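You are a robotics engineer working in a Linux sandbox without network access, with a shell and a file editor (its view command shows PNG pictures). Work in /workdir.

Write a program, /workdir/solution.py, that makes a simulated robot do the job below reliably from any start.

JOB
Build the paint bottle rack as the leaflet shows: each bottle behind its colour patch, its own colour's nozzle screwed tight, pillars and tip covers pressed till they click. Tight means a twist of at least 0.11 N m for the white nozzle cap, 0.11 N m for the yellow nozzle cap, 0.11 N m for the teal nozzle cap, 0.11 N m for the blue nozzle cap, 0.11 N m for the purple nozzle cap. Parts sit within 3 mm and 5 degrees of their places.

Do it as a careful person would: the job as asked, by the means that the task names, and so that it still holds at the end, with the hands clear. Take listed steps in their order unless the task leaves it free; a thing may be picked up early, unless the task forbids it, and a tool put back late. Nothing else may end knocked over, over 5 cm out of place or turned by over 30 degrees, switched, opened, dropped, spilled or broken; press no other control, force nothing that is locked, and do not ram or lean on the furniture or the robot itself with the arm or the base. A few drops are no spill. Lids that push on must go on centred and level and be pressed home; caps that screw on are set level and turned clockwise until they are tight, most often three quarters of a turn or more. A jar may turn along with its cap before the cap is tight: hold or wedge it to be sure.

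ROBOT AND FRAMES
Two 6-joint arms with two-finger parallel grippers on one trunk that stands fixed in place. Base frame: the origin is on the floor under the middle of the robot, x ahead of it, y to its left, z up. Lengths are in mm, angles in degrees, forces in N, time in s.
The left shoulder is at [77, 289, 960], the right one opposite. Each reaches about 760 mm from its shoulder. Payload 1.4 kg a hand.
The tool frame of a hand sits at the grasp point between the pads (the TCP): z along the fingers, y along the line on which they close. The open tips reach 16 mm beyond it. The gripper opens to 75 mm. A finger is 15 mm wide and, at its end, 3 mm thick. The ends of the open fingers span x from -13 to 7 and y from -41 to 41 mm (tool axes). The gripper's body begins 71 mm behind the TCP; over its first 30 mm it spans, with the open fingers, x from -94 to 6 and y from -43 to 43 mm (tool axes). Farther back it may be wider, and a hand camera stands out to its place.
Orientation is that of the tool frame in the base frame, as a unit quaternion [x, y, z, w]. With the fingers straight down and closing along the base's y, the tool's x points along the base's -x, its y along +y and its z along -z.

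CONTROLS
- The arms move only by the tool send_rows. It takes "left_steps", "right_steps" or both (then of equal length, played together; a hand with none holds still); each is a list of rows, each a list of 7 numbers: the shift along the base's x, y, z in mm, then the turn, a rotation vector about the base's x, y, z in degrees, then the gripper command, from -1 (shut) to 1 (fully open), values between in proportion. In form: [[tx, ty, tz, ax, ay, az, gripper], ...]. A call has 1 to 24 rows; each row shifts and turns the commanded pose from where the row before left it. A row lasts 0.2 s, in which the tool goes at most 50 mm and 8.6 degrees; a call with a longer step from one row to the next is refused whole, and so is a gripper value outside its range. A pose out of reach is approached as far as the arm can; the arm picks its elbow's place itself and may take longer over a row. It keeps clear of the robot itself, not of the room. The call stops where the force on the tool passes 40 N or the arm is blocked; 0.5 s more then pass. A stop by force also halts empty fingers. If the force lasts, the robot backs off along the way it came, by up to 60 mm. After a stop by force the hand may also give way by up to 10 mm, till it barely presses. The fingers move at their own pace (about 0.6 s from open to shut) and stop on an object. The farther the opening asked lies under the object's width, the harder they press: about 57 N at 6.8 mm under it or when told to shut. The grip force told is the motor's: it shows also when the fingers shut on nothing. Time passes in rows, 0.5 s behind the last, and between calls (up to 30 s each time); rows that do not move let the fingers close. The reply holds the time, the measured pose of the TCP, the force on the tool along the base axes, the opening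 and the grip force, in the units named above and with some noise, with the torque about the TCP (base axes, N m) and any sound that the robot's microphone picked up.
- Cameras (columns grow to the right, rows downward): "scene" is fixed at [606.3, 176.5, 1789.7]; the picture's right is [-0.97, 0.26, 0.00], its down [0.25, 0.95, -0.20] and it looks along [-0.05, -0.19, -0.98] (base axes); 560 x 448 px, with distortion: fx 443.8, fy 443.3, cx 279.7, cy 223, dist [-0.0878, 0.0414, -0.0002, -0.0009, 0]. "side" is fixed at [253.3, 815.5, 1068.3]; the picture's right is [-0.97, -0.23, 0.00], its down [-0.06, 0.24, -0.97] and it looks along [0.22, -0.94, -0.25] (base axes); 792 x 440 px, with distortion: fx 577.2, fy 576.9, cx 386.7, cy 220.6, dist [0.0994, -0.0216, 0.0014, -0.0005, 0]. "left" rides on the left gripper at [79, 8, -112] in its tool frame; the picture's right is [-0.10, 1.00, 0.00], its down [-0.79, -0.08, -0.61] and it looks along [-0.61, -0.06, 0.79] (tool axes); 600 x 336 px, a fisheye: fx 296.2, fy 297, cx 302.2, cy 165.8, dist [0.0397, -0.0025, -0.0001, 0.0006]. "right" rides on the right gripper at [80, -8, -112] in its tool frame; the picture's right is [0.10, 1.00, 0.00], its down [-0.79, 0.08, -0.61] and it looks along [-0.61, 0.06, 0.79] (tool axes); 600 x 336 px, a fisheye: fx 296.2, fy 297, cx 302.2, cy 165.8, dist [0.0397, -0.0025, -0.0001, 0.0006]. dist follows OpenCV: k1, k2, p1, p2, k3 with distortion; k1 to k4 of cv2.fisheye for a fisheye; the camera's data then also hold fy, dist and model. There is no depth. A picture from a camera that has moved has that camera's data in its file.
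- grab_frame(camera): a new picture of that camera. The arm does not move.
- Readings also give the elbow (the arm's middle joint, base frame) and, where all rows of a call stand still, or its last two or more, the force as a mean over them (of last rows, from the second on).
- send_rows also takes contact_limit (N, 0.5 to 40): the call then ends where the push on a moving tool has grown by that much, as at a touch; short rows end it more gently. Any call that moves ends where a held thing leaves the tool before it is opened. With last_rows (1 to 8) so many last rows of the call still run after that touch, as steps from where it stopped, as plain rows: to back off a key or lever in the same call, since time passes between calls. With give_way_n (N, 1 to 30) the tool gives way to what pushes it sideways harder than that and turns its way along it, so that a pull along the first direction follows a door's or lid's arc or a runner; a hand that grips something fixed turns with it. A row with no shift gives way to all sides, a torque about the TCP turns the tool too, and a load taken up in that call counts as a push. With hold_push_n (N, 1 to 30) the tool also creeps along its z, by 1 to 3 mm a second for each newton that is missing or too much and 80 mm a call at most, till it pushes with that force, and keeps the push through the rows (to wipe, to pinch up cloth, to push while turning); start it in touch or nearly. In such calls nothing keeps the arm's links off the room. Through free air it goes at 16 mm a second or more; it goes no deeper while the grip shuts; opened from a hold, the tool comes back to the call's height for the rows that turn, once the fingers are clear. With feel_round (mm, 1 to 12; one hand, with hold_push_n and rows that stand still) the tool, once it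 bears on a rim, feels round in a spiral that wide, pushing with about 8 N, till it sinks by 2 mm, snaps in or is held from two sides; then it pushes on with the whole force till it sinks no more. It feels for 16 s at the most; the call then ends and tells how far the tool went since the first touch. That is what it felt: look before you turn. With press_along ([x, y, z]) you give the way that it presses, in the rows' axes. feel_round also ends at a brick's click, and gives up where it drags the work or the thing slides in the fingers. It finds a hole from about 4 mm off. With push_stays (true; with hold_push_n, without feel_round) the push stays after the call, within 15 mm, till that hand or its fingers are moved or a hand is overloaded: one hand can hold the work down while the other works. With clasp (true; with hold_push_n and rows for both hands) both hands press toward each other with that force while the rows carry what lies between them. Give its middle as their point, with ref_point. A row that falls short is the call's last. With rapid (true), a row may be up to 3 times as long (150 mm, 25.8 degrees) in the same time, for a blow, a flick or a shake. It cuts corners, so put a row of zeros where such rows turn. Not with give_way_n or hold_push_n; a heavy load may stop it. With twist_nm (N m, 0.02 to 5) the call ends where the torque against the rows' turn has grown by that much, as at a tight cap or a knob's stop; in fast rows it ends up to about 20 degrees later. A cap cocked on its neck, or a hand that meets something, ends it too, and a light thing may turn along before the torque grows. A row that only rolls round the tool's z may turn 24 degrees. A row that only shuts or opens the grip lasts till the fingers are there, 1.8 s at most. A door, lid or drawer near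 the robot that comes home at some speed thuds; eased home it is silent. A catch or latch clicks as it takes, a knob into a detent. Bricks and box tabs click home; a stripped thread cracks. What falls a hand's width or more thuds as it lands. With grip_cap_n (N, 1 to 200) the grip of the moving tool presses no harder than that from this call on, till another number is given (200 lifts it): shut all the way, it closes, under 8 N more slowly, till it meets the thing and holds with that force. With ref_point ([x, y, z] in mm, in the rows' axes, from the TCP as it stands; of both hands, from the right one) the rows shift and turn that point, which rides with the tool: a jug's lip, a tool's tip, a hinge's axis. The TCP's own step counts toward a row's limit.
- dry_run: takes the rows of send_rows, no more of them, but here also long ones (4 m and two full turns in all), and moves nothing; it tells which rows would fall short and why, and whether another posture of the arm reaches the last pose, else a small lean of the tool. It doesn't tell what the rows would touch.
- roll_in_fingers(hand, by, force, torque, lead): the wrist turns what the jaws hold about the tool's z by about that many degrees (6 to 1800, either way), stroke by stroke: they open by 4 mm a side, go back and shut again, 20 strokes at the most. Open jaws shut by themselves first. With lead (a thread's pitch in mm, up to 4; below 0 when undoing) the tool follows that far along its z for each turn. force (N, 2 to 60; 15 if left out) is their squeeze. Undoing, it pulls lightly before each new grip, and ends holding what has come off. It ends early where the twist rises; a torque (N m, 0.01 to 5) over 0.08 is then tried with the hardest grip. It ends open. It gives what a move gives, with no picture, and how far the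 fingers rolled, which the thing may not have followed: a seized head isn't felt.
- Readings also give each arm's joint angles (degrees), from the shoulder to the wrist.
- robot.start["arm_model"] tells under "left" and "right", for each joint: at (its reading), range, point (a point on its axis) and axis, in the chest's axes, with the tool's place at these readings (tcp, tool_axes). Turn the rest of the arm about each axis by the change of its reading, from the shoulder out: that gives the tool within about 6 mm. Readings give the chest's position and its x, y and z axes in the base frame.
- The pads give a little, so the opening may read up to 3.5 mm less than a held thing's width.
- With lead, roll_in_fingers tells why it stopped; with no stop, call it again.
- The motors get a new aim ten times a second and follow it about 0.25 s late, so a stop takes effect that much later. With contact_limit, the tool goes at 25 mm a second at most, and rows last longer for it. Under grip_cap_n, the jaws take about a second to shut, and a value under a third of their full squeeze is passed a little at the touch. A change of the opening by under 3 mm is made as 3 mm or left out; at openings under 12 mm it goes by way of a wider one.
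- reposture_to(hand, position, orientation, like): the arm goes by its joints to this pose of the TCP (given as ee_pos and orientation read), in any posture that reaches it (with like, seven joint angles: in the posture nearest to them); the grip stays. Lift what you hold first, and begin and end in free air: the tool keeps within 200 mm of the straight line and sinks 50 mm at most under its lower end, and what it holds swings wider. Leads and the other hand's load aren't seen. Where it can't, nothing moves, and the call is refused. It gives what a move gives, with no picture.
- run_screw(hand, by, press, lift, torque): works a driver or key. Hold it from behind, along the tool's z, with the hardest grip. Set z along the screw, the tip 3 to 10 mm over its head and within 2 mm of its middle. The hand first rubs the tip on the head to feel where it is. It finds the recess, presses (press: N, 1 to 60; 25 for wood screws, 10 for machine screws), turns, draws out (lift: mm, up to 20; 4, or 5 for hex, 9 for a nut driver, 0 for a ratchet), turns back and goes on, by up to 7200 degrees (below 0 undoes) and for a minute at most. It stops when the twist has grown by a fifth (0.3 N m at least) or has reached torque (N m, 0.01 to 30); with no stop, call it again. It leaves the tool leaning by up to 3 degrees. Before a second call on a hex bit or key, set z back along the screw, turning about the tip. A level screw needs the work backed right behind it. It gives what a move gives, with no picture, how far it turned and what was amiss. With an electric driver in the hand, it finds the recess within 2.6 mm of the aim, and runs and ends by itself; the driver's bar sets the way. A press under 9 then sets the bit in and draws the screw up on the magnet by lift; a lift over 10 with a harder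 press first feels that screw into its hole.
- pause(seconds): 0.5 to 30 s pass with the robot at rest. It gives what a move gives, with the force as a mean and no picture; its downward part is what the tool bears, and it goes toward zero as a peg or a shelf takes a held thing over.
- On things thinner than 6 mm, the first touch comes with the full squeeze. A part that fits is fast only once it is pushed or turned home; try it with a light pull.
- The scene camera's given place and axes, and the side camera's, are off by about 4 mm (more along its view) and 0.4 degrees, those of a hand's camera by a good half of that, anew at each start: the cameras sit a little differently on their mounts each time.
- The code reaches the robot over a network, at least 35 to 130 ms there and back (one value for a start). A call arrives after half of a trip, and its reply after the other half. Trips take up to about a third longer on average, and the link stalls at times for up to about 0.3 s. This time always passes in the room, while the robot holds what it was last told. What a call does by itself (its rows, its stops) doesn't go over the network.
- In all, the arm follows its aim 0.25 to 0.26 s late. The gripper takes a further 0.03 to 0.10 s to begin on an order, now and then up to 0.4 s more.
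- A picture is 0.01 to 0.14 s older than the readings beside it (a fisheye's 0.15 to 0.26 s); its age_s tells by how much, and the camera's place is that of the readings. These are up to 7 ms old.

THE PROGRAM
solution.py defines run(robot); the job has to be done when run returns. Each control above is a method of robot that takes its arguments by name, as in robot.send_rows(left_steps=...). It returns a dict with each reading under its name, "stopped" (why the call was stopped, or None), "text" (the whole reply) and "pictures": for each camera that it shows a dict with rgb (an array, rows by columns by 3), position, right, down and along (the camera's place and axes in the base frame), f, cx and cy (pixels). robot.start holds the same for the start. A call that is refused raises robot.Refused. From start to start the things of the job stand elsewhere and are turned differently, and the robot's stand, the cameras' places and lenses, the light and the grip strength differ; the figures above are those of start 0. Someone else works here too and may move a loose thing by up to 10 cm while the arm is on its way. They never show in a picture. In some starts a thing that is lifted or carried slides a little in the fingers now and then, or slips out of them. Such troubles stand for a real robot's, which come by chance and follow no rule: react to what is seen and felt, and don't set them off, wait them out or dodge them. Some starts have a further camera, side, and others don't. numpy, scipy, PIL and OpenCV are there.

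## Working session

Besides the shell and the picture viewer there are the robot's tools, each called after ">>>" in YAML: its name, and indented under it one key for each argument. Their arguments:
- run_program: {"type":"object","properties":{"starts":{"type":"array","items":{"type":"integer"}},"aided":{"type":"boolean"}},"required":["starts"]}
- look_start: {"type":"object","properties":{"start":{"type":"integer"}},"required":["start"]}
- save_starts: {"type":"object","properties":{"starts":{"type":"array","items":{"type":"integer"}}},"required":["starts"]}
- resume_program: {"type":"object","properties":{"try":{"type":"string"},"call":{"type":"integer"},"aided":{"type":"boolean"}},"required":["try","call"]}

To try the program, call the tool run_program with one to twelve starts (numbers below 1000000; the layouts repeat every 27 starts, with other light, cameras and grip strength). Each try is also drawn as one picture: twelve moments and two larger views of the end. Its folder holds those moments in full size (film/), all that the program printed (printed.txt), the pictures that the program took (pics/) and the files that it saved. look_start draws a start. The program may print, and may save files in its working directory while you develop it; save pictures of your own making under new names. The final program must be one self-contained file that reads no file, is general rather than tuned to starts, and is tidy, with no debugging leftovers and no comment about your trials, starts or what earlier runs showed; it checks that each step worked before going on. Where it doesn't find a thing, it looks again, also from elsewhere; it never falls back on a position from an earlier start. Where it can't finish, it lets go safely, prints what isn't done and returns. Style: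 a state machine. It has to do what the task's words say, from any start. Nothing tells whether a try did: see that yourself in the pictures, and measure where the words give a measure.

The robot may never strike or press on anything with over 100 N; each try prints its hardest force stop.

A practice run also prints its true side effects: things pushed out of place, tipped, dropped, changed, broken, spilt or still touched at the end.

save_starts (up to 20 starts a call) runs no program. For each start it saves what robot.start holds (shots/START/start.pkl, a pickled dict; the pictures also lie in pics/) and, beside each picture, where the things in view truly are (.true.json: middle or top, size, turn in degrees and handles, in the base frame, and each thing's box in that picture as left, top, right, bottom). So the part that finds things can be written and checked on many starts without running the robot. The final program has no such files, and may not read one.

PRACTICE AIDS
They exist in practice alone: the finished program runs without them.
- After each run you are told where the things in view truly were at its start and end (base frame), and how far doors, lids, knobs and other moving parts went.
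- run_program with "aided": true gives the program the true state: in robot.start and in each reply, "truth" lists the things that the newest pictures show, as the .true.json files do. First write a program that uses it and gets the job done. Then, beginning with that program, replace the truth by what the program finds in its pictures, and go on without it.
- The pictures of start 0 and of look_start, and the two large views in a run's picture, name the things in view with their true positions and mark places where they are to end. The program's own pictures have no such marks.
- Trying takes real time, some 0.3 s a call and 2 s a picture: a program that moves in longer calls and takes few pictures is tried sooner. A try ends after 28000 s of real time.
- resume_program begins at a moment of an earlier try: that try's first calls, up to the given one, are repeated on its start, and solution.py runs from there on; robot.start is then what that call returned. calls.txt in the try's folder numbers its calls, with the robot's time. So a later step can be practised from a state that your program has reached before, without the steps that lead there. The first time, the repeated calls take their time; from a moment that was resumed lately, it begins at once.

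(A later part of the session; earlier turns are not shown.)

```bash
cd /workdir/dev/src; cat d_shapes.py e_parts.py
```

```text
TABLE = 720.0
FINGER = np.array([  # z, x of the sloping edge, thickness
    [16, -4, 3], [12, -8, 3.5], [8, -12, 4.5], [4, -15.5, 5.5], [0, -19, 6.5], [-6, -25, 8], [-13, -33, 10],
    [-21, -43, 12.5], [-30, -55, 16], [-41, -70, 20], [-54, -92, 26], [-62, -92, 26]], float)
FINGER_EDGE = 6.5


class Solid:
    """A box or an upright cylinder, by its centre and half sizes."""

    def __init__(self, pose, half, is_round=False):
        self.pose, self.half, self.is_round = pose, np.array(half, float), is_round
        self.size = np.sqrt(self.half @ self.half)

    def at(self, pose):
        return Solid(pose @ self.pose, self.half, self.is_round)

    def distance(self, points):
        local = abs((points - self.pose.p) @ self.pose.R)
        if self.is_round:
            local[..., 0], local[..., 1] = np.hypot(local[..., 0], local[..., 1]), -1e3
        d = local - self.half
        return np.sqrt((np.maximum(d, 0) ** 2).sum(-1)) + np.minimum(d.max(-1), 0)

    def corners(self):
        ring = about(2, np.arange(0, 360, 30))[:, :, 0] if self.is_round else np.array([[1, 1, 0], [1, -1, 0], [-1, 1, 0], [-1, -1, 0]])
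        return self.pose(np.vstack([ring - UP, ring + UP]) * self.half)

    def hides(self, points, eye, margin):
        """Which points lie behind the solid, grown by the margin, as seen from the eye."""
        start = (points - self.pose.p) @ self.pose.R
        way = (eye - points) @ self.pose.R + 1e-9
        half = self.half + margin
        low, high = np.sort([(-half - start) / way, (half - start) / way], axis=0)
        enter, leave = low.max(-1), high.min(-1)
        if self.is_round:
            a, b = (way[:, :2] ** 2).sum(1), (way[:, :2] * start[:, :2]).sum(1)
            root = np.sqrt(np.maximum(b * b - a * ((start[:, :2] ** 2).sum(1) - half[0] ** 2), 0))
            enter, leave = np.maximum(enter, (-b - root) / a), np.minimum(leave, (-b + root) / a)
        return (leave > np.maximum(enter, 0)) & (enter < 1)


def box(x0, x1, y0, y1, z0, z1):
    return Solid(Pose([(x0 + x1) / 2, (y0 + y1) / 2, (z0 + z1) / 2]), [(x1 - x0) / 2, (y1 - y0) / 2, (z1 - z0) / 2])


def cylinder(radius, z0, z1, x=0.0, y=0.0):
    return Solid(Pose([x, y, (z0 + z1) / 2]), [radius, radius, (z1 - z0) / 2], True)


def finger_balls(opening):
    """Points (x, y, z, radius) on both fingers, in tool axes."""
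    balls = []
    for z, back, thick in FINGER:
        for x in np.linspace(back, FINGER_EDGE, 3 if z > 6 else 4 if z > -25 else 6):
            balls += [[x, s * (opening / 2 + t), z, 0] for s in (-1, 1) for t in (0, thick)]
    return np.array(balls)


def body_balls(hand):
    """Balls that fill the gripper's body, its motors and its camera, in tool axes."""
    y = 8.3 * SIDE[hand]
    balls = [[x, v, -74.5, 13] for x in np.linspace(-84, -4, 6) for v in np.linspace(-33, 33, 5)]
    balls += [[-44, 0, z, 31] for z in (-100, -125, -150, -172)] + [[-83, 0, -97, 18]]
    balls += [[x, y / 2, -124, 8] for x in range(-10, 80, 11)] + [[86.2, y, -121.1, 12]]
    balls += [[86.2 + dx, y + dy, -121.1 + dz, 2] for dy in (-11, 11) for dx, dz in ((15, 2), (-15, -2), (2, -15), (-2, 15))]
    return np.array(balls, float)


def link_balls(hand, q):
    """Balls round the wrist motors and the forearm, in the base frame."""
    origins, frames, _, _, _ = chain(hand, q)
    elbow, pitch, yaw = origins[..., 2, :], origins[..., 3, :], origins[..., 4, :]
    centres = [yaw + 70 * frames[..., 3, :, 2], pitch + 30 * frames[..., 3, :, 2]]
    centres += [pitch + t * (elbow - pitch) for t in (0, 0.2, 0.4, 0.6, 0.8, 1)]
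    return np.stack(centres, -2), np.array([40, 45] + [48] * 6, float)


def gaps(points, radii, solids, limit=30.0):
    """Smallest gap to the solids for each set of balls (points: sets by balls by 3)."""
    gap = np.full(len(points), limit)
    for solid in solids:
        reach = abs(solid.pose.R) @ solid.half + limit
        near = (abs(points - solid.pose.p) < reach + radii[:, None]).all(-1)
        sets, balls = np.nonzero(near)
        np.minimum.at(gap, sets, solid.distance(points[sets, balls]) - radii[balls])
    return gap
COLOURS = ("white", "yellow", "teal", "blue", "purple")
PAINT = {"white": (200, 200, 200), "yellow": (195, 165, 30), "teal": (25, 145, 155), "blue": (45, 90, 175),
         "purple": (95, 65, 160), "dark": (55, 55, 62)}
TINTS = COLOURS + ("dark", "wood", "pale", "bare")
ANY, SKIP = np.zeros(3), np.full(3, np.nan)
LIGHTER = unit([1, 1, 1])
X, Y = np.eye(3)[:2]

BASE_TOP = 742.6
SLOTS = dict(zip(COLOURS, (120.0, 60.0, 0.0, -60.0, -120.0)))
STUDS = [np.array([x, y, 0.0]) for x in (18, -18) for y in (161, -161)]
PATCH_X = -42.4
PILLAR_BODY = 42.0
DECK_THICK = 8.0


def leaving(colour):
    """The step in colour on leaving a part of this colour for a light background."""
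    step = np.array([200, 195, 185]) - PAINT[colour]
    return ANY if colour == "white" else unit(step - 0.8 * step.mean())


class Shape:
    """The edges and colours that a thing shows and the room that it takes, in its own frame.

    A ridge is a row of: point, direction, the normals of the faces on both sides, the way across,
    rounding, and the colour steps expected where it is an outline and where both faces show.
    A flank is a row of: point on an upright axis, radius, slope and the expected colour step.
    A spot is a row of: point on the surface, its normal and the number of its tint.
    """

    def __init__(self, solids):
        self.solids = solids
        self.ridges, self.flanks, self.spots = np.zeros((0, 22)), np.zeros((0, 8)), np.zeros((0, 7))

    def add_spots(self, tint, xs, ys, zs, normal=UP, copies=1):
        """A grid of spots, and copies of it turned evenly about the upright axis."""
        points = np.array(list(itertools.product(xs, ys, zs)), float)
        for R in about(2, np.arange(copies) * 360 / copies):
            rest = np.tile(np.r_[R @ unit(normal), TINTS.index(tint)], (len(points), 1))
            self.spots = np.vstack([self.spots, np.hstack([points @ R.T, rest])])
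        return self

    def add_ridges(self, points, along, face, other, across, rounding=0.0, outline=SKIP, crease=SKIP):
        columns = [np.broadcast_to(c, points.shape) for c in (points, along, face, other, across, outline, crease)]
        self.ridges = np.vstack([self.ridges, np.hstack(columns + [np.full((len(points), 1), rounding)])])

    def add_line(self, a, b, spacing, *faces, **steps):
        a, b = np.array(a, float), np.array(b, float)
        count = max(2, int(np.linalg.norm(b - a) / spacing))
        self.add_ridges(a + np.outer((np.arange(count) + 0.5) / count, b - a), unit(b - a), *faces, **steps)

    def add_rectangle(self, centre, half, spacing, wall=1, face=UP, trim=1.0, **steps):
        """A level outline: of a block (wall 1), of a hole (wall -1) or of a print (wall 0)."""
        for out, along in ((X, Y), (-X, Y), (Y, X), (-Y, X)):
            middle, end = centre + out * np.r_[half, 0], along * (np.r_[half, 0] - trim)
            self.add_line(middle - end, middle + end, spacing, face, wall * out if wall else face, (wall or 1) * out, **steps)
        return self

    def add_circle(self, centre, radius, face, other, **steps):
        """Faces are given as (outward, upward) normals."""
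        frames = about(2, np.arange(0, 360, 360 / int(10 + 2 * radius)))
        face, other = (frames @ unit([f[0], 0, f[1]]) for f in (face, other))
        self.add_ridges(centre + radius * frames[:, :, 0], frames[:, :, 1], face, other, other - face, **steps)

    def add_turned(self, profile, step, centre=np.zeros(3), standing=False):
        """A body of revolution from (radius, height) points, bottom first."""
        points = np.array([(0, profile[0][1])] + list(profile) + [(0, profile[-1][1])], float)
        runs = np.diff(points, axis=0)
        normals = unit(runs[:, ::-1] * [1, -1])
        for i, (radius, z) in enumerate(points[1:-1]):
            if runs[i, 0] * runs[i + 1, 1] - runs[i, 1] * runs[i + 1, 0] > 0 and not (standing and i == 0 and step is SKIP):
                self.add_circle(centre + z * UP, radius, normals[i], normals[i + 1], outline=step)
        for start, run in zip(points, runs):
            count = int(round(run[1] / 2))
            for t in (np.arange(count) + 0.5) / max(count, 1):
                radius, z = start + t * run
                self.flanks = np.vstack([self.flanks, np.r_[centre + z * UP, radius, -run[0] / run[1], step]])
        return self

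    def edges(self, eye):
        """Points, directions, outward ways and colour steps of the edges that show from the eye."""
        point, along, face, other, across, outline, crease, rounding = np.split(self.ridges, range(3, 22, 3), 1)
        sight = unit(eye - point)
        front, other_front = (face * sight).sum(1) > 0.02, (other * sight).sum(1) > 0.02
        normal = unit(np.cross(along, sight))
        is_outline = (front != other_front)[:, None]
        normal *= np.sign((normal * np.where(is_outline, face + other, across)).sum(1, keepdims=True))
        step = np.where(is_outline, outline, crease)
        rows = [np.hstack([point + rounding * normal, along, normal, step])[(front | other_front) & ~np.isnan(step[:, 0])]]
        centre, radius, slope, step = np.split(self.flanks, (3, 4, 5), 1)
        sight = eye - centre
        cosine = (radius - slope * sight[:, 2:]) / (np.hypot(sight[:, :1], sight[:, 1:2]) + 1e-6)
        level = unit(sight * [1, 1, 0])
        for side in (-1, 1):
            out = cosine * level + side * np.sqrt(np.maximum(1 - cosine ** 2, 0)) * np.cross(UP, level)
            rows.append(np.hstack([centre + radius * out, unit(UP - slope * out), out, step])[abs(cosine[:, 0]) < 0.98])
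        rows = np.vstack(rows)
        for solid in self.solids:
            rows = rows[~solid.hides(rows[:, :3], eye, -0.3)]
        return np.split(rows, (3, 6, 9), 1)


def base_shape(colour=None, g=(-55.3, 40.0, 177.65, 2.1, -42.85, 8.4, 26.07, 3.88, 9.93, 11.7, 2.48, 60.08, 0.15, -0.2)):
    front, back, end, rounding = g[:4]
    shape = Shape([box(front, back, -end, end, TABLE - BASE_TOP, 0)] + [cylinder(3.6, 0, 10, *s[:2]) for s in STUDS])
    shape.solids[0].half -= 0.6
    shape.add_rectangle([(front + back) / 2, 0, -rounding], [(back - front) / 2 - rounding, end - rounding], 5,
                        rounding=rounding, outline=ANY)
    for colour in COLOURS[1:]:
        shape.add_rectangle([g[4], SLOTS[colour] * g[11] / 60 + g[12], g[13]], g[5:7], 3.5, wall=0, crease=leaving(colour))
        shape.add_spots(colour, g[4] + np.array([-5, 5]), SLOTS[colour] + np.linspace(-22, 22, 4), [0])
    for stud in STUDS:
        shape.add_turned([(g[7], 0), (g[7], g[8]), (g[10], g[9])], ANY, stud)
    return shape


def deck_shape(colour=None, g=(28.85, 174.1, 21.35, 4.6, 18, 161)):
    bars = [box(-29, 29, y + 21.3, y + 38.7, 0, DECK_THICK) for y in (-120, -60, 0, 60)]
    rails = [box(x - 3.85, x + 3.85, -174, 174, 0, DECK_THICK) for x in (-25.15, 25.15)]
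    shape = Shape(bars + rails + [box(-29, 29, y - 16.35, y + 16.35, 0, DECK_THICK) for y in (-157.65, 157.65)])
    top = DECK_THICK * UP
    shape.add_rectangle(top, g[:2], 6, outline=unit([-0.5, 0, 1]), crease=-LIGHTER)
    for y in SLOTS.values():
        shape.add_rectangle(top + y * Y, [g[2], g[2]], 6, wall=-1, trim=2, crease=-LIGHTER)
    for stud in STUDS:
        shape.add_circle(top + np.sign(stud) * [g[4], g[5], 0], g[3], (0, 1), (-1, 0), crease=-LIGHTER)
    shape.add_spots("wood", [-25, 25], range(-120, 121, 30), [DECK_THICK])
    return shape.add_spots("wood", [-10, 10], [26, 34, 86, 94, 147, 158, 169], [DECK_THICK], copies=2)


def pillar_shape(colour=None, g=(8.85, PILLAR_BODY, 3.92, 51.85, 2.05, 53.8)):
    shape = Shape([cylinder(g[0], 0, g[1]), cylinder(g[2], g[1], g[5] - 1.5)])
    shape.add_spots("dark", [7.5], [0], np.linspace(2, 40, 5), X, 10).add_spots("dark", [2], [0], [45, 48, 51], X, 5)
    return shape.add_turned([(g[0], 0), (g[0], g[1]), (g[2], g[1]), (g[2], g[3]), (g[4], g[5])], LIGHTER)


def cap_shape(colour, g=(15.3, 16.1, 14, 17.9, 5.7, 3.27, 30.3, 2.8, 39.7, 1.2, 42.5)):
    shape = Shape([cylinder(g[0], 0, g[1] + 0.5), cylinder(3, g[1], g[8] + 1)])
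    shape.add_spots(colour, [14], [0], [2, 8, 15], X, 14).add_spots(colour, [10], [0], [17], UP, 8)
    shape.add_spots(colour, [1.5], [0], [23, 29, 34, 39], X, 5)
    return shape.add_turned([(g[0], 0), (g[0], g[1]), (g[2], g[3]), (g[4], g[3]), (g[5], g[6]), (g[7], g[8]), (g[9], g[10])],
                            leaving(colour))


def cover_shape(colour, g=(6.7, 17.3, 4.6, 19.2)):
    shape = Shape([cylinder(g[0], 0, g[1] + 0.5)])
    shape.add_spots(colour, [5.6], [0], np.linspace(1.3, 17, 4), X, 10).add_spots(colour, [3], [0], [18.2], UP, 5)
    return shape.add_turned([(g[0], 0), (g[0], g[1]), (g[2], g[3])], leaving(colour))


def bottle_shape(colour, g=(19.6, 4.6, 78.2, 86, 11.65, 95.8, 108.8, 2.5)):
    half, rounding, band, shoulder = g[:4]
    shape = Shape([box(-half + 1.2, half - 1.2, -half + 1.2, half - 1.2, 0, shoulder + 3), cylinder(g[4], shoulder, g[6])])
    for a, b in ((X, Y), (Y, -X), (-X, -Y), (-Y, X)):
        corner = (half - rounding) * (a + b)
        shape.add_line(corner + 3 * UP, corner + shoulder * UP, 4, a, b, b - a, rounding=rounding, outline=ANY)
        if colour != "white":
            for z, way in ((band, UP), (g[7], -UP)):
                middle, end = half * a + z * UP, (half - rounding - 1) * b
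                shape.add_line(middle - end, middle + end, 3, a, a, way, crease=leaving(colour))
    shape.add_spots("pale" if colour == "white" else colour, [19], [-14, 0, 14], [7, 20, 74], X, 4).add_spots("pale", [18], [-13, 0, 13], [87], [1, 0, 1], 4)
    return shape.add_turned([(g[4], g[5]), (g[4], g[6])], ANY)


def leaflet_shape(colour=None, g=(205, 268, 30, 1.0)):
    half, height, lean, foot = g
    sheet = Pose([0, 0, foot], about(1, lean))
    shape = Shape([box(0, 6, -half, half, 0, height).at(sheet), box(35, 125, -half, half, 0, 60)])
    corners = sheet([[0, -half, height], [0, -half, 0], [0, half, 0], [0, half, height]])
    for a, b, out in zip(corners, corners[1:], (-Y, -sheet.R[:, 2], Y)):
        shape.add_line(a, b, 10, -sheet.R[:, 0], -sheet.R[:, 0], out, crease=ANY)
    ys = np.r_[np.linspace(-1, -0.6, 7), -0.3, 0, 0.3, np.linspace(0.6, 1, 7)] * (half - 4)
    shape.add_spots("pale", [3], ys, [6]).add_spots("bare", [-5], ys, [0])
    shape.add_spots("pale", [8], [4 - half, half - 4], [15, 16, 17])
    return shape.add_spots("bare", [0, 8, 16], [-half - 6, half + 6], [0])


def fingers_shape(opening, g=(2.2, 5.6, 11.5, 0.0, 0.0)):
    shape = Shape([])
    for side in (Y, -Y):
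        outer = np.array([[FINGER_EDGE, 0, 14], [FINGER_EDGE, 0, -2], [FINGER_EDGE, 0, -21]]) + np.outer(opening / 2 + np.array(g[:3]), side)
        inner = np.array([[-4, 0, 15], [-27, 0, -8]]) + np.outer(opening / 2 + np.array(g[3:]), side)
        for a, b in zip(outer, outer[1:]):
            shape.add_line(a, b, 1.5, X, X, side, crease=LIGHTER)
        shape.add_line(*inner, 2, -side, -side, -X, crease=LIGHTER)
    return shape
```

```bash
cd /workdir/dev/src; cat f_sight.py g_table.py
```

```text
HUES = {  # direction and half-width in degrees, and least strength, of a colour's difference from the table's
    "yellow": (277, 14, 0.3), "teal": (170, 18, 0.25), "blue": (121, 14, 0.3), "purple": (77, 19, 0.2), "wood": (316, 22, 0.12)}
NOISE = np.random.default_rng(0).normal(size=(1500, 6))


def ramp(value, low, high):
    return np.clip((value - low) / (high - low), 0, 1)


class View:
    """A picture, the frame of its camera, and the part of it that the camera's own hand leaves free."""

    def __init__(self, picture, camera, opening=None):
        self.rgb = picture["rgb"].astype(np.float32)
        self.focal = np.array([picture["f"], picture["fy"]])
        self.centre = np.array([picture["cx"], picture["cy"]])
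        self.distortion, self.is_fisheye = picture["dist"], picture["model"] == "fisheye"
        self.camera, self.pose, self.opening = camera, camera.pose, opening
        free = np.pad(np.ones(np.array(self.rgb.shape[:2]) - 2, np.uint8), 1)
        for corners in [] if opening is None else hand_hulls(opening):
            self.blank(free, camera.local.inv()(corners))
        self.room = cv2.distanceTransform(free, cv2.DIST_L2, 3)
        self.mask_out([])
        self.tints = self.find_tints()

    def pixels(self, local):
        """Where points in the camera's frame show."""
        across = np.hypot(local[..., :1], local[..., 1:2]) + 1e-9
        angle = np.arctan2(across, local[..., 2:])
        if self.is_fisheye:
            bent = angle * np.polyval([*self.distortion[::-1], 1], np.minimum(angle, 1.5) ** 2)
        else:
            flat = np.tan(np.minimum(angle, 0.9))
            bent = flat * np.polyval([*self.distortion[1::-1], 1], flat ** 2)
        return local[..., :2] / across * bent * self.focal + self.centre

    def project(self, points):
        return self.pixels(self.pose.inv()(points))

    def blank(self, mask, local):
        cv2.fillConvexPoly(mask, cv2.convexHull(self.pixels(local).round().astype(np.int32)), 0)

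    def mask_out(self, solids):
        """Leave what these solids cover out of the tally of tints."""
        mask, back = (self.room > 2.5).astype(np.uint8), self.pose.inv()
        for solid in solids:
            corners = back(solid.corners())
            if corners[:, 2].min() > 10:
                self.blank(mask, corners)
        self.open = cv2.erode(mask, np.ones((3, 3)))

    def sample(self, image, pixels):
        return cv2.remap(image, pixels.astype(np.float32), None, cv2.INTER_LINEAR)

    def find_tints(self):
        """For each pixel and tint, how well they agree; colours are taken relative to the table's."""
        logs = np.log(cv2.GaussianBlur(self.rgb, (0, 0), 0.7) + 6)
        at = self.project(np.mgrid[280:620:10, -300:300:10, TABLE:TABLE + 1].reshape(3, -1).T)[None]
        samples = self.sample(logs, at)[0, self.sample(self.open, at)[0] > 0]
        if len(samples) < 50:
            samples = logs[self.open > 0][::20]
        light = samples[samples[:, 1] >= np.percentile(samples[:, 1], 30)]
        warmth = light[:, 0] - light[:, 2]
        ground = np.median(light[warmth >= np.percentile(warmth, 40)], 0)
        red, green, blue = cv2.split(logs - ground)
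        strength, hue = cv2.cartToPolar(red - green, blue - green, angleInDegrees=True)
        tints = {name: ramp(abs(hue - way), width + 5, width - 3) * ramp(strength, 0.7 * least, 1.3 * least)
                 for name, (way, width, least) in HUES.items()}
        coolness = blue - red - 0.12 * green
        tints["dark"] = ramp(coolness, 0.1, 0.25) * ramp(coolness + 0.4 * green, 0.35, 0.2) * ramp(abs(hue - 118), 45, 30)
        coded = np.clip(128 + 300 * coolness * self.open, 0, 255).astype(np.uint8)
        light = ramp(green - 1.5 * coolness, -0.95, -0.7) * ramp(strength, 0.36, 0.26)
        tints["white"] = ramp(coolness - (cv2.medianBlur(coded, 61) - 128.0) / 300, 0.02, 0.08) * light
        tints["pale"] = ramp(coolness, 0.04, 0.12) * light
        tints["bare"] = 1 - tints["pale"]
        return (255 * np.stack([tints[name] for name in TINTS])).astype(np.uint8)

    def agreement(self, spots, poses):
        """For an array of poses of a shape: how many of its spots show their tint, and how many show at all."""
        local = self.pose.inv() @ poses
        facing = (unit(local.inv().p[:, None] - spots[:, :3]) * spots[:, 3:6]).sum(-1) > 0.15
        facing |= ~spots[:, 3:6].any(1)
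        at = np.clip(self.pixels(local(spots[:, :3])).round(), 0, np.array(self.room.shape[::-1]) - 1).astype(int)
        shown = facing * self.open[at[..., 1], at[..., 0]].astype(np.float32)
        return (shown * self.tints[spots[:, 6].astype(int), at[..., 1], at[..., 0]]).sum(1) / 255, shown.sum(1)

    def unhidden(self, points, solids, margin=1.0):
        free = np.ones(len(points), bool)
        if len(points):
            middle = points.mean(0)
            size, sight = np.linalg.norm(points - middle, axis=1).max(), self.pose.p - middle
            for solid in solids:
                offset = solid.pose.p - middle
                aside = offset - sight * np.clip(offset @ sight / (sight @ sight), 0, 1)
                if aside @ aside < (size + solid.size + margin) ** 2:
                    free &= ~solid.hides(points, self.pose.p, margin)
        return free


def hand_hulls(opening):
    """Corners of convex pieces that fill what a hand's camera sees of the hand, in tool axes."""
    hulls = [[[x, y, z] for x in (-94, 9) for y in np.linspace(-46, 46, 7) for z in (-62, -88)]]
    for side, pair in itertools.product((-1, 1), zip(FINGER, np.vstack([FINGER[1:], [-88, -92, 26]]))):
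        hulls.append([[x, side * (opening / 2 + y), z] for z, back, thick in pair for x in (back, FINGER_EDGE) for y in (0, thick)])
    return hulls


def likeness(views, spots, poses, doubt=3.0):
    """The share of a shape's spots that show their tint in the pictures, for an array of poses."""
    agreeing, shown = np.sum([view.agreement(spots, poses) for view in views], 0)
    return (agreeing + 0.2 * doubt) / (shown + doubt)


def hunt(score, mean, root, count, rounds=4):
    """Search by sampling for the best score under a unit normal prior; tells the best point and the spread left."""
    for i in range(rounds):
        trials = np.vstack([mean, mean + np.roll(NOISE[:count], i, 1) @ root.T])
        best = trials[np.argsort(0.5 * (trials ** 2).sum(1) - score(trials))[:24]]
        mean, root = best[:12].mean(0), np.linalg.cholesky(1.5 * np.cov(best.T) + 1e-8 * np.eye(6))
    return best[0], root


class Edges:
    """The edges that a shape should show in a picture, and the steps in colour that lie across them."""

    def __init__(self, view, shape, pose, solids, reach, is_own=False):
        local = view.pose.inv() @ pose
        points, along, out, steps = shape.edges(local.inv().p)
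        room = view.room + 5 * is_own
        at = view.pixels(local(points))
        keep = view.sample(room, at[None])[0] > 3 if len(at) else np.zeros(0, bool)
        keep[keep] = view.unhidden(pose(points[keep]), solids)
        points, along, out, steps, self.at = (a[keep] for a in (points, along, out, steps, at))
        moves = np.stack([view.pixels(local(points + 0.1 * e)) - self.at for e in np.eye(3)], 1) / 0.1
        tangent = unit(np.einsum("nk,nkc->nc", along, moves))
        self.normal = tangent[:, ::-1] * [-1, 1]
        self.normal *= np.sign(np.einsum("nk,nkc,nc->n", out, moves, self.normal))[:, None]
        gradient = np.einsum("nkc,nc->nk", moves, self.normal)
        self.slope = np.hstack([gradient, np.radians(np.cross(points, gradient))])
        offsets = np.arange(-reach - 1.5, reach + 1.6, 0.5)
        self.strength = np.zeros((0, len(offsets) - 4))
        if len(points):
            grid = self.at[:, None] + offsets[:, None] * self.normal[:, None]
            profile = sum(view.sample(view.rgb, grid + t * tangent[:, None]) for t in (-1, 0, 1)) / 3
            rise = profile[:, 4:] + profile[:, 3:-1] - profile[:, 1:-3] - profile[:, :-4]
            strength = np.where(steps.any(1)[:, None], np.einsum("nkc,nc->nk", rise, steps), np.linalg.norm(rise, axis=2))
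            self.strength = np.maximum(strength, 0) * (view.sample(room, grid[:, 2:-2]) > 2)


class Match:
    """Lays a shape on its colours and edges in some pictures, near where it is expected.

    The covariance is that of steps of the shape's frame from there; the solids may hide it.
    """

    def __init__(self, views, shape, pose, covariance, solids, is_own=False):
        values, vectors = np.linalg.eigh(covariance)
        root = vectors * np.sqrt(np.maximum(values, 0))

        def edges_at(point, reach):
            self.pose = pose @ stepped(root @ point)
            self.edges = [Edges(view, shape, self.pose, solids, reach, is_own) for view in views]
            return np.vstack([e.slope for e in self.edges]), np.vstack([e.strength for e in self.edges])

        point, spread = np.zeros(6), np.eye(6)
        slope, strength = edges_at(point, 8)
        self.expected, self.count, self.support, self.surprise = len(slope), 0, 0.0, 0.0
        if self.expected < 8:
            return
        self.blur = np.sqrt(((slope @ root) ** 2).sum(1).mean())
        if self.blur > 2.5 and len(shape.spots):
            point, spread = hunt(lambda trials: 30 * likeness(views, shape.spots, pose @ stepped(trials @ root.T)),
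                                 point, 1.3 * spread, 1500 if self.blur > 10 else 200)
            slope, strength = edges_at(point, 8)
        if self.blur > 0.7 and len(slope):
            evidence, start = strength / (strength.max(1, keepdims=True) + 25), point

            def score(trials):
                index = np.clip(2 * (trials - start) @ (slope @ root).T + 17.5, 0, 34).astype(int)
                return 25 * evidence[np.arange(len(slope)), index].mean(1)

            point, _ = hunt(score, point, spread, 400)
        for reach in (2.5, 1.5, 1.5):
            slope, strength = edges_at(point, reach)
            point = self.settle(point, root, slope, strength, reach)
        self.step, self.surprise = root @ point, point @ point
        self.pose = pose @ stepped(self.step)

    def settle(self, point, root, slope, strength, reach):
        """Least squares on the nearest clear edges; blur and glare may make the whole outline swell or shrink a little."""
        before, peak, after = strength[:, :-2], strength[:, 1:-1], strength[:, 2:]
        offsets = np.arange(-reach, reach + 0.1, 0.5)
        valid = (peak >= before) & (peak >= after) & (peak > 16)
        index = np.arange(len(peak)), (valid * np.sqrt(peak) * np.exp(-0.5 * (offsets / reach) ** 2)).argmax(1)
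        self.shift = offsets[index[1]] + 0.25 * (before - after)[index] / ((before + after - 2 * peak)[index] - 1e-6)
        self.found = valid[index]
        slope = np.c_[slope, np.full(len(slope), 0.3)][self.found]
        shift = self.shift[self.found] + slope[:, :6] @ root @ point
        A, x = np.c_[slope[:, :6] @ root, slope[:, 6]], np.r_[point, 0]
        for scale in np.geomspace(reach / 1.5, reach / 3.5, 5):
            weight = 8 / np.sqrt(len(A) + 4) / (1 + ((shift - A @ x) / scale) ** 2)
            x = np.linalg.solve(A.T @ (weight[:, None] * A) + np.eye(7), A.T @ (weight * shift))
        information, pull = slope.T @ (weight[:, None] * slope), slope.T @ (weight * shift)
        share = information[:6, 6] / (information[6, 6] + 1)
        self.information, self.pull = information[:6, :6] - np.outer(share, information[6, :6]), pull[:6] - share * pull[6]
        self.swell = 0.3 * x[6]
        self.expected, self.count = len(peak), int((abs(shift - A @ x) < 0.8).sum())
        self.support = self.count / max(self.expected, 1)
        return x[:6]
TIP = np.array([1.25, 0.0, 11.0])
PITCH_STEP = 7.5


class Kind:
    """A sort of part: its size, and the ways to hold it as poses of the tool in the part's frame.

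    A way to hold has a pitch (the hand's lean when the part stands), the height of the fingertips on
    the part, and the depth by which they reach past its axis. Fitting asks for a pitch in a certain range.
    """

    def __init__(self, name, shape, radius, length, pitches, heights, depths, fitting, spins, slack, rise, squeeze, weight, lifts=(0,)):
        self.name, self.shape, self.radius, self.length = name, shape, radius, length
        self.spins, self.slack, self.rise = np.arange(0, 360, spins), slack, rise
        self.squeeze, self.weight = squeeze, weight
        self.is_round = spins < 90
        grid = np.meshgrid(np.arange(pitches[0], pitches[1] + 1, PITCH_STEP), heights, depths, lifts, indexing="ij")
        self.per_pitch = grid[0][0].size
        self.pitch, height, depth, side = (g.ravel() for g in grid)
        R = hand_rotation(0, self.pitch)
        self.tools = Pose(np.stack([depth * np.sign(self.pitch + 0.1), side, height], -1) - R @ TIP, R)
        self.hold_cost = 0.1 * abs(height - heights[0]) + 0.3 * abs(depth - depths[0])
        low, best, high = fitting
        self.fitting_cost = np.where((low <= self.pitch) & (self.pitch <= high), ((self.pitch - best) / 12) ** 2, np.inf)

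    def lowest(self, pose):
        """The height of the lowest point of such a part."""
        return pose(self.shape("white").ridges[:, :3] if self.is_round else np.zeros((1, 3)))[:, 2].min()

    def resting(self, x, y, yaw, tilt):
        """The pose of such a part on the table, standing (tilt 0), lying (90) or on its head (180)."""
        x, y, yaw = np.broadcast_arrays(x, y, yaw)
        R = about(2, yaw) @ about(1, tilt)
        height = self.radius if tilt == 90 else self.length / 2
        return Pose(np.stack([x, y, np.full(x.shape, TABLE + height)], -1) - R[..., 2] * self.length / 2, R)


PILLAR = Kind("pillar", pillar_shape, 8.85, 53.8, (-135, 142), (23, 29), (3.5, 0), (22, 42, 60), 15, 18, 30, 200, 0.1)
DECK = Kind("deck", deck_shape, 8.7, 8.0, (0, 60), (9.5,), (0,), (7, 35, 60), 180, 20, 35, 200, 0.5, (-30, 30))
BOTTLE = Kind("bottle", bottle_shape, 20.0, 108.8, (0, 75), (68, 73), (0, -6), (15, 45, 70), 90, 14, 62, 30, 1.0)
CAP = Kind("cap", cap_shape, 15.3, 42.5, (-135, 142), (8.5,), (3.5, 0), (37, 55, 75), 15, 16, 30, 200, 0.05)
COVER = Kind("cover", cover_shape, 6.7, 19.2, (-135, 142), (10,), (1.5, -0.5, -2), (30, 48, 75), 15, 18, 30, 200, 0.0)


class Thing(Frame):
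    """One part: where it is, and whether it has been fitted."""

    def __init__(self, belief, kind, colour):
        super().__init__(belief, Pose())
        self.kind, self.colour, self.shape = kind, colour, kind.shape(colour)
        self.known = self.fitted = False

    def __str__(self):
        return f"{self.colour} {self.kind.name}" if self.colour in COLOURS else self.kind.name

    @property
    def centre(self):
        return self.pose(UP * self.kind.length / 2)

    def put(self, pose, spreads, parent=None, axes=None):
        """Believe the part to be at this pose; the spreads are along and about the axes, or else the room's."""
        self.parent, self.known = parent, True
        self.local = pose if parent is None else parent.pose.inv() @ pose
        covariance = scatter(pose, spreads, axes or Pose(self.centre))
        if self.kind.is_round:
            covariance[5] = covariance[:, 5] = 0
        self.restart(covariance)

    def solids(self):
        pose = self.pose
        return [solid.at(pose) for solid in self.shape.solids]

    def balls(self):
        """Points that stand for the part in checks of clearance, in its own frame."""
        points = self.shape.ridges[:, :3]
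        points = np.vstack([points, points * [1, 1, 0]])
        return np.c_[points[::1 + len(points) // 50], np.zeros(len(points[::1 + len(points) // 50]))]


class Table:
    """Everything known about the table: the base, the parts, and what else is in the way."""

    def __init__(self, base):
        self.base, self.base_shape = base, base_shape()
        self.things, self.known_ground = [], []
        leaflet = base @ Pose([62, 10, TABLE - BASE_TOP], about(1, 30))
        self.fixtures = [box(0, 25, -215, 215, 0, 275).at(leaflet), box(-200, 140, -420, 420, 0, 900)]

    def of(self, kind, colour=None):
        return [thing for thing in self.things if thing.kind is kind and colour in (None, thing.colour)]

    def solids(self, *without):
        solids = [solid.at(self.base) for solid in self.base_shape.solids] + self.fixtures
        return solids + [solid for thing in self.things if thing not in without for solid in thing.solids()]

    def free_spots(self, thing):
        """Clear places among those where parts have stood, the roomiest first."""
        hull = cv2.convexHull(np.float32(self.known_ground))
        grid = np.mgrid[200:700:15, -420:420:15].reshape(2, -1).T.astype(float)
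        grid = grid[[cv2.pointPolygonTest(hull, tuple(point), True) > 10 for point in grid]]
        points = np.c_[grid, np.full(len(grid), TABLE + 10)]
        room = gaps(points[:, None], np.zeros(1), self.solids(thing), 60.0)
        distance = np.min([np.linalg.norm(grid - shoulder(hand)[:2], axis=1) for hand in SIDE], 0)
        score = np.where(room > 28 + thing.kind.radius / 2, room - 0.1 * abs(distance - 400) - 0.04 * abs(grid[:, 1]), -np.inf)
        while score.max() > -np.inf:
            spot = grid[score.argmax()]
            score[np.linalg.norm(grid - spot, axis=1) < 70] = -np.inf
            yield spot
```

```bash
cd /workdir/dev/src; cat c_arm.py h_plans.py
```

```text
class Trouble(Exception):
    """A step did not work out; the state that called it decides what to do next."""


class Arm:
    """Moves one arm along true poses, allowing for the friction in its soft joints."""

    def __init__(self, robot, hand):
        self.robot, self.hand = robot, hand
        self.model = ArmModel(hand)
        self.reply = robot.start
        self.q = read_joints(self.reply, hand)
        self.command = self.q.copy()
        self.lead = {1: np.array([0.17, 0.9, 0.7, 0.65, 0.6, 0.6]), -1: -np.array([0.17, 1.2, 0.8, 0.6, 0.6, 0.6])}
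        self.play = np.zeros(6)
        self.seen = Pose()
        self.weight = 0.0
        self.grip = 1.0
        self.heard = ""

    @property
    def pose(self):
        """The tool's pose by the model, corrected by what was last seen nearby."""
        return self.seen @ self.model.tool(self.q, self.play)

    @property
    def opening(self):
        return self.reply[self.hand + "_grip_width"]

    def joints(self, pose):
        return self.model.joints(self.seen.inv() @ pose, self.play)

    def take(self, reply):
        before, self.reply = self.q, reply
        self.q = read_joints(reply, self.hand)
        self.play = np.where(abs(self.q - before) > 0.3, np.sign(before - self.q), self.play)
        self.heard += " ".join(line for line in reply["text"].splitlines() if "sound" in line or "heard" in line)
        return reply

    def rows(self, rows, **options):
        for i in range(0, len(rows), 24):
            reply = self.take(self.robot.send_rows(**{self.hand + "_steps": rows[i:i + 24]}, **options))
            if reply["stopped"]:
                break
        return reply

    def still(self, count):
        return [[0.0] * 6 + [self.grip]] * count

    def rows_for(self, commands):
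        rows, last = [], self.command
        for q in np.clip(commands, JOINT_RANGE[:, 0] + 0.5, JOINT_RANGE[:, 1] - 0.5):
            for parts in itertools.count(1):
                poses = forward(self.hand, np.linspace(last, q, parts + 1))
                steps = np.array([poses[i].to(poses[i + 1]) for i in range(parts)])
                if (np.linalg.norm(steps.reshape(-1, 2, 3), axis=2) < [48, 8.4]).all():
                    break
            rows += [step + [self.grip] for step in steps.tolist()]
            last = q
        self.command = last
        return rows

    def drive(self, commands, rest=1, **options):
        """Send joint commands, one to a row; tells why they were stopped, if they were."""
        stopped = self.rows(self.rows_for(commands) + self.still(rest), **options)["stopped"]
        if stopped:
            print("STOP", stopped)
            self.resync()
        return stopped

    def resync(self):
        """Put the command where the arm stands."""
        tool = forward(self.hand, self.q)
        self.command = self.q.copy()
        self.take(self.robot.reposture_to(hand=self.hand, position=tool.p.tolist(),
                                          orientation=Rotation.from_matrix(tool.R).as_quat().tolist()))

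    def spring(self, q, force, point=(0, 0, 0), twist=0.0):
        """How far the command has to lie beyond the joints for a force at a point of the tool and a twist about the upright."""
        J = jacobian(self.hand, q, forward(self.hand, q)(point))
        return (np.degrees(J[:3].T @ force) / 1000 + J[5] * twist) / STIFFNESS

    def aim(self, q, way):
        """The command that brings each joint to q from the given way; way 0 leaves it at rest."""
        up, down = self.lead[1], self.lead[-1]
        return q + (up + down) / 2 + way * (up - down) / 2 + self.spring(q, self.weight * UP)

    def relax(self):
        self.drive([self.aim(self.q, 0)], rest=0)

    def follow(self, path, rest=1, learn=True, **options):
        """Go along joint readings, one to a row."""
        commands, start, anchor, way = [], self.q, self.q, np.zeros(6)
        for q in path:
            moving = abs(q - anchor) > 0.12
            way, anchor = np.where(moving, np.sign(q - anchor), way), np.where(moving, q, anchor)
            commands.append(self.aim(q, way))
        stopped = self.drive(commands, rest, **options)
        if learn and rest and not stopped:
            for j in np.nonzero(way * (self.q - start) > 1)[0]:
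                self.lead[int(way[j])][j] += 0.3 * np.clip(path[-1][j] - self.q[j], -0.6, 0.6)
        return stopped

    def line(self, start, goal, step=25.0, twist=6.0):
        """Joint readings along a straight line of the tool."""
        way = start.to(goal)
        count = 1 + int(max(np.linalg.norm(way[:3]) / step, np.linalg.norm(way[3:]) / twist))
        return np.array([self.joints(start.nudged(way * (i + 1) / count)) for i in range(count)])

    def move(self, goal, step=25.0, **options):
        path = self.line(self.pose, goal, step)
        if joint_margin(path).min() < 1:
            raise Trouble("out of reach")
        return self.follow(path, **options)

    def miss(self, held, goal):
        """How far a frame that rides with the tool is from the goal, and how each joint changes that."""
        nominal = forward(self.hand, self.q)
        J = jacobian(self.hand, self.q, nominal(held.p))
        return (self.pose @ held).to(goal), np.kron(np.eye(2), self.pose.R @ nominal.R.T) @ J

    def line_up(self, held, goal, weights, gap, tolerance=0.5):
        """Inch the joints till the shoulder alone can lower a held frame through the gap onto the goal."""
        weights = np.r_[1, 1, 1, weights]
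        extra, last = np.zeros(6), np.zeros(6)
        for _ in range(10):
            miss, J = self.miss(held, goal)
            A, b = J * weights[:, None], miss * weights
            for joints, allowed in (([1], tolerance), ([1, 3, 4, 5], 0.7 * tolerance), (range(6), np.inf)):
                need = np.zeros(6)
                need[joints] = np.linalg.solve(A[:, joints].T @ A[:, joints] + 0.02 * np.eye(len(joints)), A[:, joints].T @ b)
                if np.linalg.norm(A @ need - b) < allowed:
                    break
            need[1] += gap / J[2, 1]
            effect = np.linalg.norm(A - np.outer(A[:, 1], A[:, 1] @ A) / (A[:, 1] @ A[:, 1]), axis=0)
            effect[1] = 0.5 * tolerance * abs(J[2, 1]) / (0.4 * gap)
            way = np.sign(need) * (abs(need) * effect > 0.5 * tolerance)
            if not way.any():
                return True
            extra, before = np.where(way == last, extra, 0), self.q
            self.drive([self.aim(self.q + abs(way) * need + way * extra, way)])
            extra, last = np.where(way * (self.q - before) < 0.08, extra + 0.15, 0), way
        return False

    def lower(self, held, goal, beyond):
        """Lower a held frame with the shoulder alone, to the goal's height and some way beyond."""
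        miss, J = self.miss(held, goal)
        shoulder_only = np.eye(6)[1]
        angles = np.linspace(0, (miss[2] - beyond) / J[2, 1], 6)[1:]
        return self.drive([self.aim(self.q + a * shoulder_only, shoulder_only) for a in angles])

    def press(self, goal, point, force, rows=3, rest=1):
        """Aim at the goal and push down on a point of the tool with this force, without leaning the hand."""
        q = self.joints(goal)
        push = 1.07 * self.spring(q, -force * UP, point)
        return self.drive(np.linspace(self.command, self.aim(q, np.tanh(push) / 2) + push, rows + 1)[1:], rest)

    def set_opening(self, width, force=None, rows=1):
        self.grip = float(np.clip(width / 37.5 - 1, -1, 1))
        return self.rows(self.still(rows), **({} if force is None else {"grip_cap_n": force}))

    def solids(self):
        origins = chain(self.hand, self.q)[0]
        links = [Solid(Pose((a + b) / 2, swing(UP, b - a)), [50, 50, np.linalg.norm(b - a) / 2 + 40], True)
                 for a, b in (origins[1:3], origins[2:4])]
        return links + [box(-94, 100, -50, 50, -240, 16).at(self.pose)]
HOVER = 45.0
LEG_COST = 7.0


def clearance(hand, q, tools, opening, solids, load=None, finger_worth=3):
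    """Room round the hand, its load and the forearm for an array of tool poses.

    Close to a part that has just been seen, the room round the fingers counts several times over.
    """
    solids = [s for s in solids if s.distance(tools.p).min() < 330]
    fingers, body = finger_balls(opening), body_balls(hand)
    if load is not None:
        fingers = np.vstack([fingers, load])
    groups = [(*link_balls(hand, q), 1), (tools(body[:, :3]), body[:, 3] + 4, 1), (tools(fingers[:, :3]), fingers[:, 3], finger_worth)]
    room = np.min([worth * ((points[..., 2] - radii).min(-1) - TABLE) for points, radii, worth in groups], 0)
    for points, radii, worth in groups:
        free = room > 0
        room[free] = np.minimum(room[free], worth * gaps(points[free], radii, solids, 30.0 / worth))
    return room


def paced(hand, a, b):
    """Joint readings from a to b, one to a row, with a gentle start and end."""
    tools = forward(hand, np.linspace(a, b, 6))
    steps = np.array([tools[i].to(tools[i + 1]) for i in range(5)])
    rows = max(5 * np.linalg.norm(steps[:, :3], axis=1).max() / 42, 5 * np.linalg.norm(steps[:, 3:], axis=1).max() / 7.8)
    count = int(rows + 2)
    speeds = np.minimum(np.minimum(np.arange(count) + 1, count - np.arange(count)) * 0.45, 1)
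    return a + np.outer(speeds.cumsum() / speeds.sum(), b - a)


def route(arm, goal, opening, solids, load=None):
    """Joint readings along a short and free way to a pose of the tool."""
    def stations(pose):
        inward = unit((shoulder(arm.hand) - pose.p) * [1, 1, 0])
        shifts = [up * UP + back * inward for up, back in ((40, 0), (80, 10), (130, 40), (180, 100), (20, 70), (90, 110))]
        return [[]] + [[q] for q in (arm.joints(pose.shifted(shift)) for shift in shifts) if freedom(q) > 1]

    def slack(path):
        path = np.vstack([arm.q, path])
        path = np.vstack([np.linspace(a, b, 3)[:2] for a, b in zip(path, path[1:])] + [path[-1]])
        tools = arm.seen @ Pose(*arm.model.tools(path))
        room = clearance(arm.hand, path, tools, opening, solids, load, 1)
        ends = [0.7 * room[i] - 1 + 0.2 * np.linalg.norm(tools.p - tools.p[i], axis=1) for i in (0, -1)]
        return (room - np.minimum(24, np.minimum(*ends))).min()

    end = arm.joints(goal)
    if joint_margin(end) < 1:
        raise Trouble("out of reach")
    high = arm.joints(Pose(shoulder(arm.hand) + [300, -60 * SIDE[arm.hand], 40], hand_rotation(0, 30)))
    ways = [[arm.q] + a + via + b + [end] for a in stations(arm.pose) for via in ([], [high]) for b in stations(goal)]
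    paths = sorted((np.vstack([paced(arm.hand, a, b) for a, b in zip(way, way[1:])]) for way in ways), key=len)
    best, best_slack = None, -8.0
    for path in paths:
        found = slack(path)
        if found > best_slack:
            best, best_slack = path, found
        if found >= 0:
            break
    if best is None:
        raise Trouble("no free way")
    return best


def pose_costs(arm, tools, opening, solids, rise, least_freedom=3.0):
    """Cost of each of an array of tool poses that are reached from above; infinite where one is not possible."""
    q = arm.model.joints(tools)
    free = np.minimum(freedom(q), freedom(arm.model.joints(tools.shifted(rise * UP))))
    costs, room = np.full(len(q), np.inf), np.full(len(q), 30.0)
    usable = free > least_freedom
    for height in (0, rise / 2, rise):
        if usable.any():
            found = clearance(arm.hand, q[usable], tools[usable].shifted(height * UP), opening, solids)
            room[usable] = np.minimum(room[usable], found)
            usable &= room > 4
    costs[usable] = (12 / room[usable]) ** 2 + 10 / free[usable] + ((q[usable, 4] - 90) / 45) ** 2 + (q[usable, 5] / 120) ** 2
    return costs


class Options:
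    """For each way to hold a part that rests in a pose: the best pose of one arm's tool, and its cost."""

    def __init__(self, arm, kind, pose, solids, fitting=False):
        spins = kind.spins if abs(pose.R[2, 2]) > 0.7 else level_spins(pose)
        frames = pose @ spin(spins)
        tools = Pose(frames.p[:, None], frames.R[:, None]) @ kind.tools
        flat = Pose(tools.p.reshape(-1, 3), tools.R.reshape(-1, 3, 3))
        extra = kind.fitting_cost if fitting else kind.hold_cost
        wanted = np.tile(np.isfinite(extra), len(spins))
        opening = 2 * kind.radius + kind.slack * (0.5 if fitting else 1)
        costs = np.full(len(wanted), np.inf)
        costs[wanted] = pose_costs(arm, flat[wanted], opening, solids, kind.rise if fitting else HOVER, 7.0 if fitting else 3.0)
        if fitting:
            costs += ((arm.model.joints(flat)[:, 4] - 90) / 25) ** 2
        costs = costs.reshape(len(spins), -1) + extra
        self.costs = costs.min(0)
        self.tools = tools[costs.argmin(0), np.arange(costs.shape[1])]

    def allow_tipping(self, kind):
        """Let the part be set down one step of pitch off level, from where it tips into place."""
        costs, tools = self.costs.copy(), self.tools[np.arange(len(self.costs))]
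        for shift in (-kind.per_pitch, kind.per_pitch):
            other = np.clip(np.arange(len(costs)) + shift, 0, len(costs) - 1)
            better = self.costs[other] + 2.5 < costs
            costs[better] = self.costs[other][better] + 2.5
            tools.p[better], tools.R[better] = self.tools.p[other][better], self.tools.R[other][better]
        tipping = copy.copy(self)
        tipping.costs, tipping.tools = costs, tools
        return tipping


def level_spins(pose):
    """The two turns about a lying part's axis that make the fingers close level."""
    return np.degrees(np.arctan2(pose.R[2, 1], pose.R[2, 0])) + np.array([0.0, 180.0])


class Leg:
    """One carry: the arm, its tool's pose where it takes the part and where it lets go, and the part's pose there."""

    def __init__(self, arm, take, give, goal, is_last, cost):
        self.arm, self.take, self.give, self.goal, self.is_last, self.cost = arm, take, give, goal, is_last, cost


class Stop:
    """A pose in which a part rests on its way, with each arm's options there and the best leg onward."""

    def __init__(self, arms, kind, pose, solids, is_last=False):
        self.pose, self.is_last = pose, is_last
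        self.take = {arm: Options(arm, kind, pose, solids, is_last) for arm in arms}
        tips = kind.is_round and not is_last
        self.give = {arm: options.allow_tipping(kind) if tips else options for arm, options in self.take.items()}
        self.leg, self.cost = None, 0.0 if is_last else np.inf

    def consider(self, other):
        for arm, options in self.take.items():
            costs = options.costs + other.give[arm].costs + other.cost + LEG_COST
            hold = costs.argmin()
            if costs[hold] < self.cost:
                self.cost = costs[hold]
                self.leg = Leg(arm, options.tools[hold], other.give[arm].tools[hold], other.pose, other.is_last, self.cost)


def plan_leg(arms, table, thing, goals, solids):
    """The next leg of the cheapest way from where a part rests to one of the goals, by up to two stops on the table."""
    kind = thing.kind
    start = Stop(arms, kind, thing.pose, solids)
    if not any(np.isfinite(options.costs).any() for options in start.take.values()):
        return None
    ends = [Stop(arms, kind, goal, solids, True) for goal in goals]
    stops = []
    for end in ends:
        start.consider(end)
    for count, spot in enumerate(table.free_spots(thing)):
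        if start.cost < 2 * LEG_COST + 5 + 5 * count or count == 8 or kind is DECK:
            break
        poses = [kind.resting(*spot, yaw, 0) for yaw in ([0] if kind.is_round else range(0, 90, 15))]
        poses += [kind.resting(*spot, yaw, 90) for yaw in range(0, 360, 30) if kind.is_round]
        stops += [Stop(arms, kind, pose, solids) for pose in poses]
        for others in (ends, stops):
            for stop, other in itertools.product(stops, others):
                stop.consider(other)
        for stop in stops:
            start.consider(stop)
    return start.leg
```

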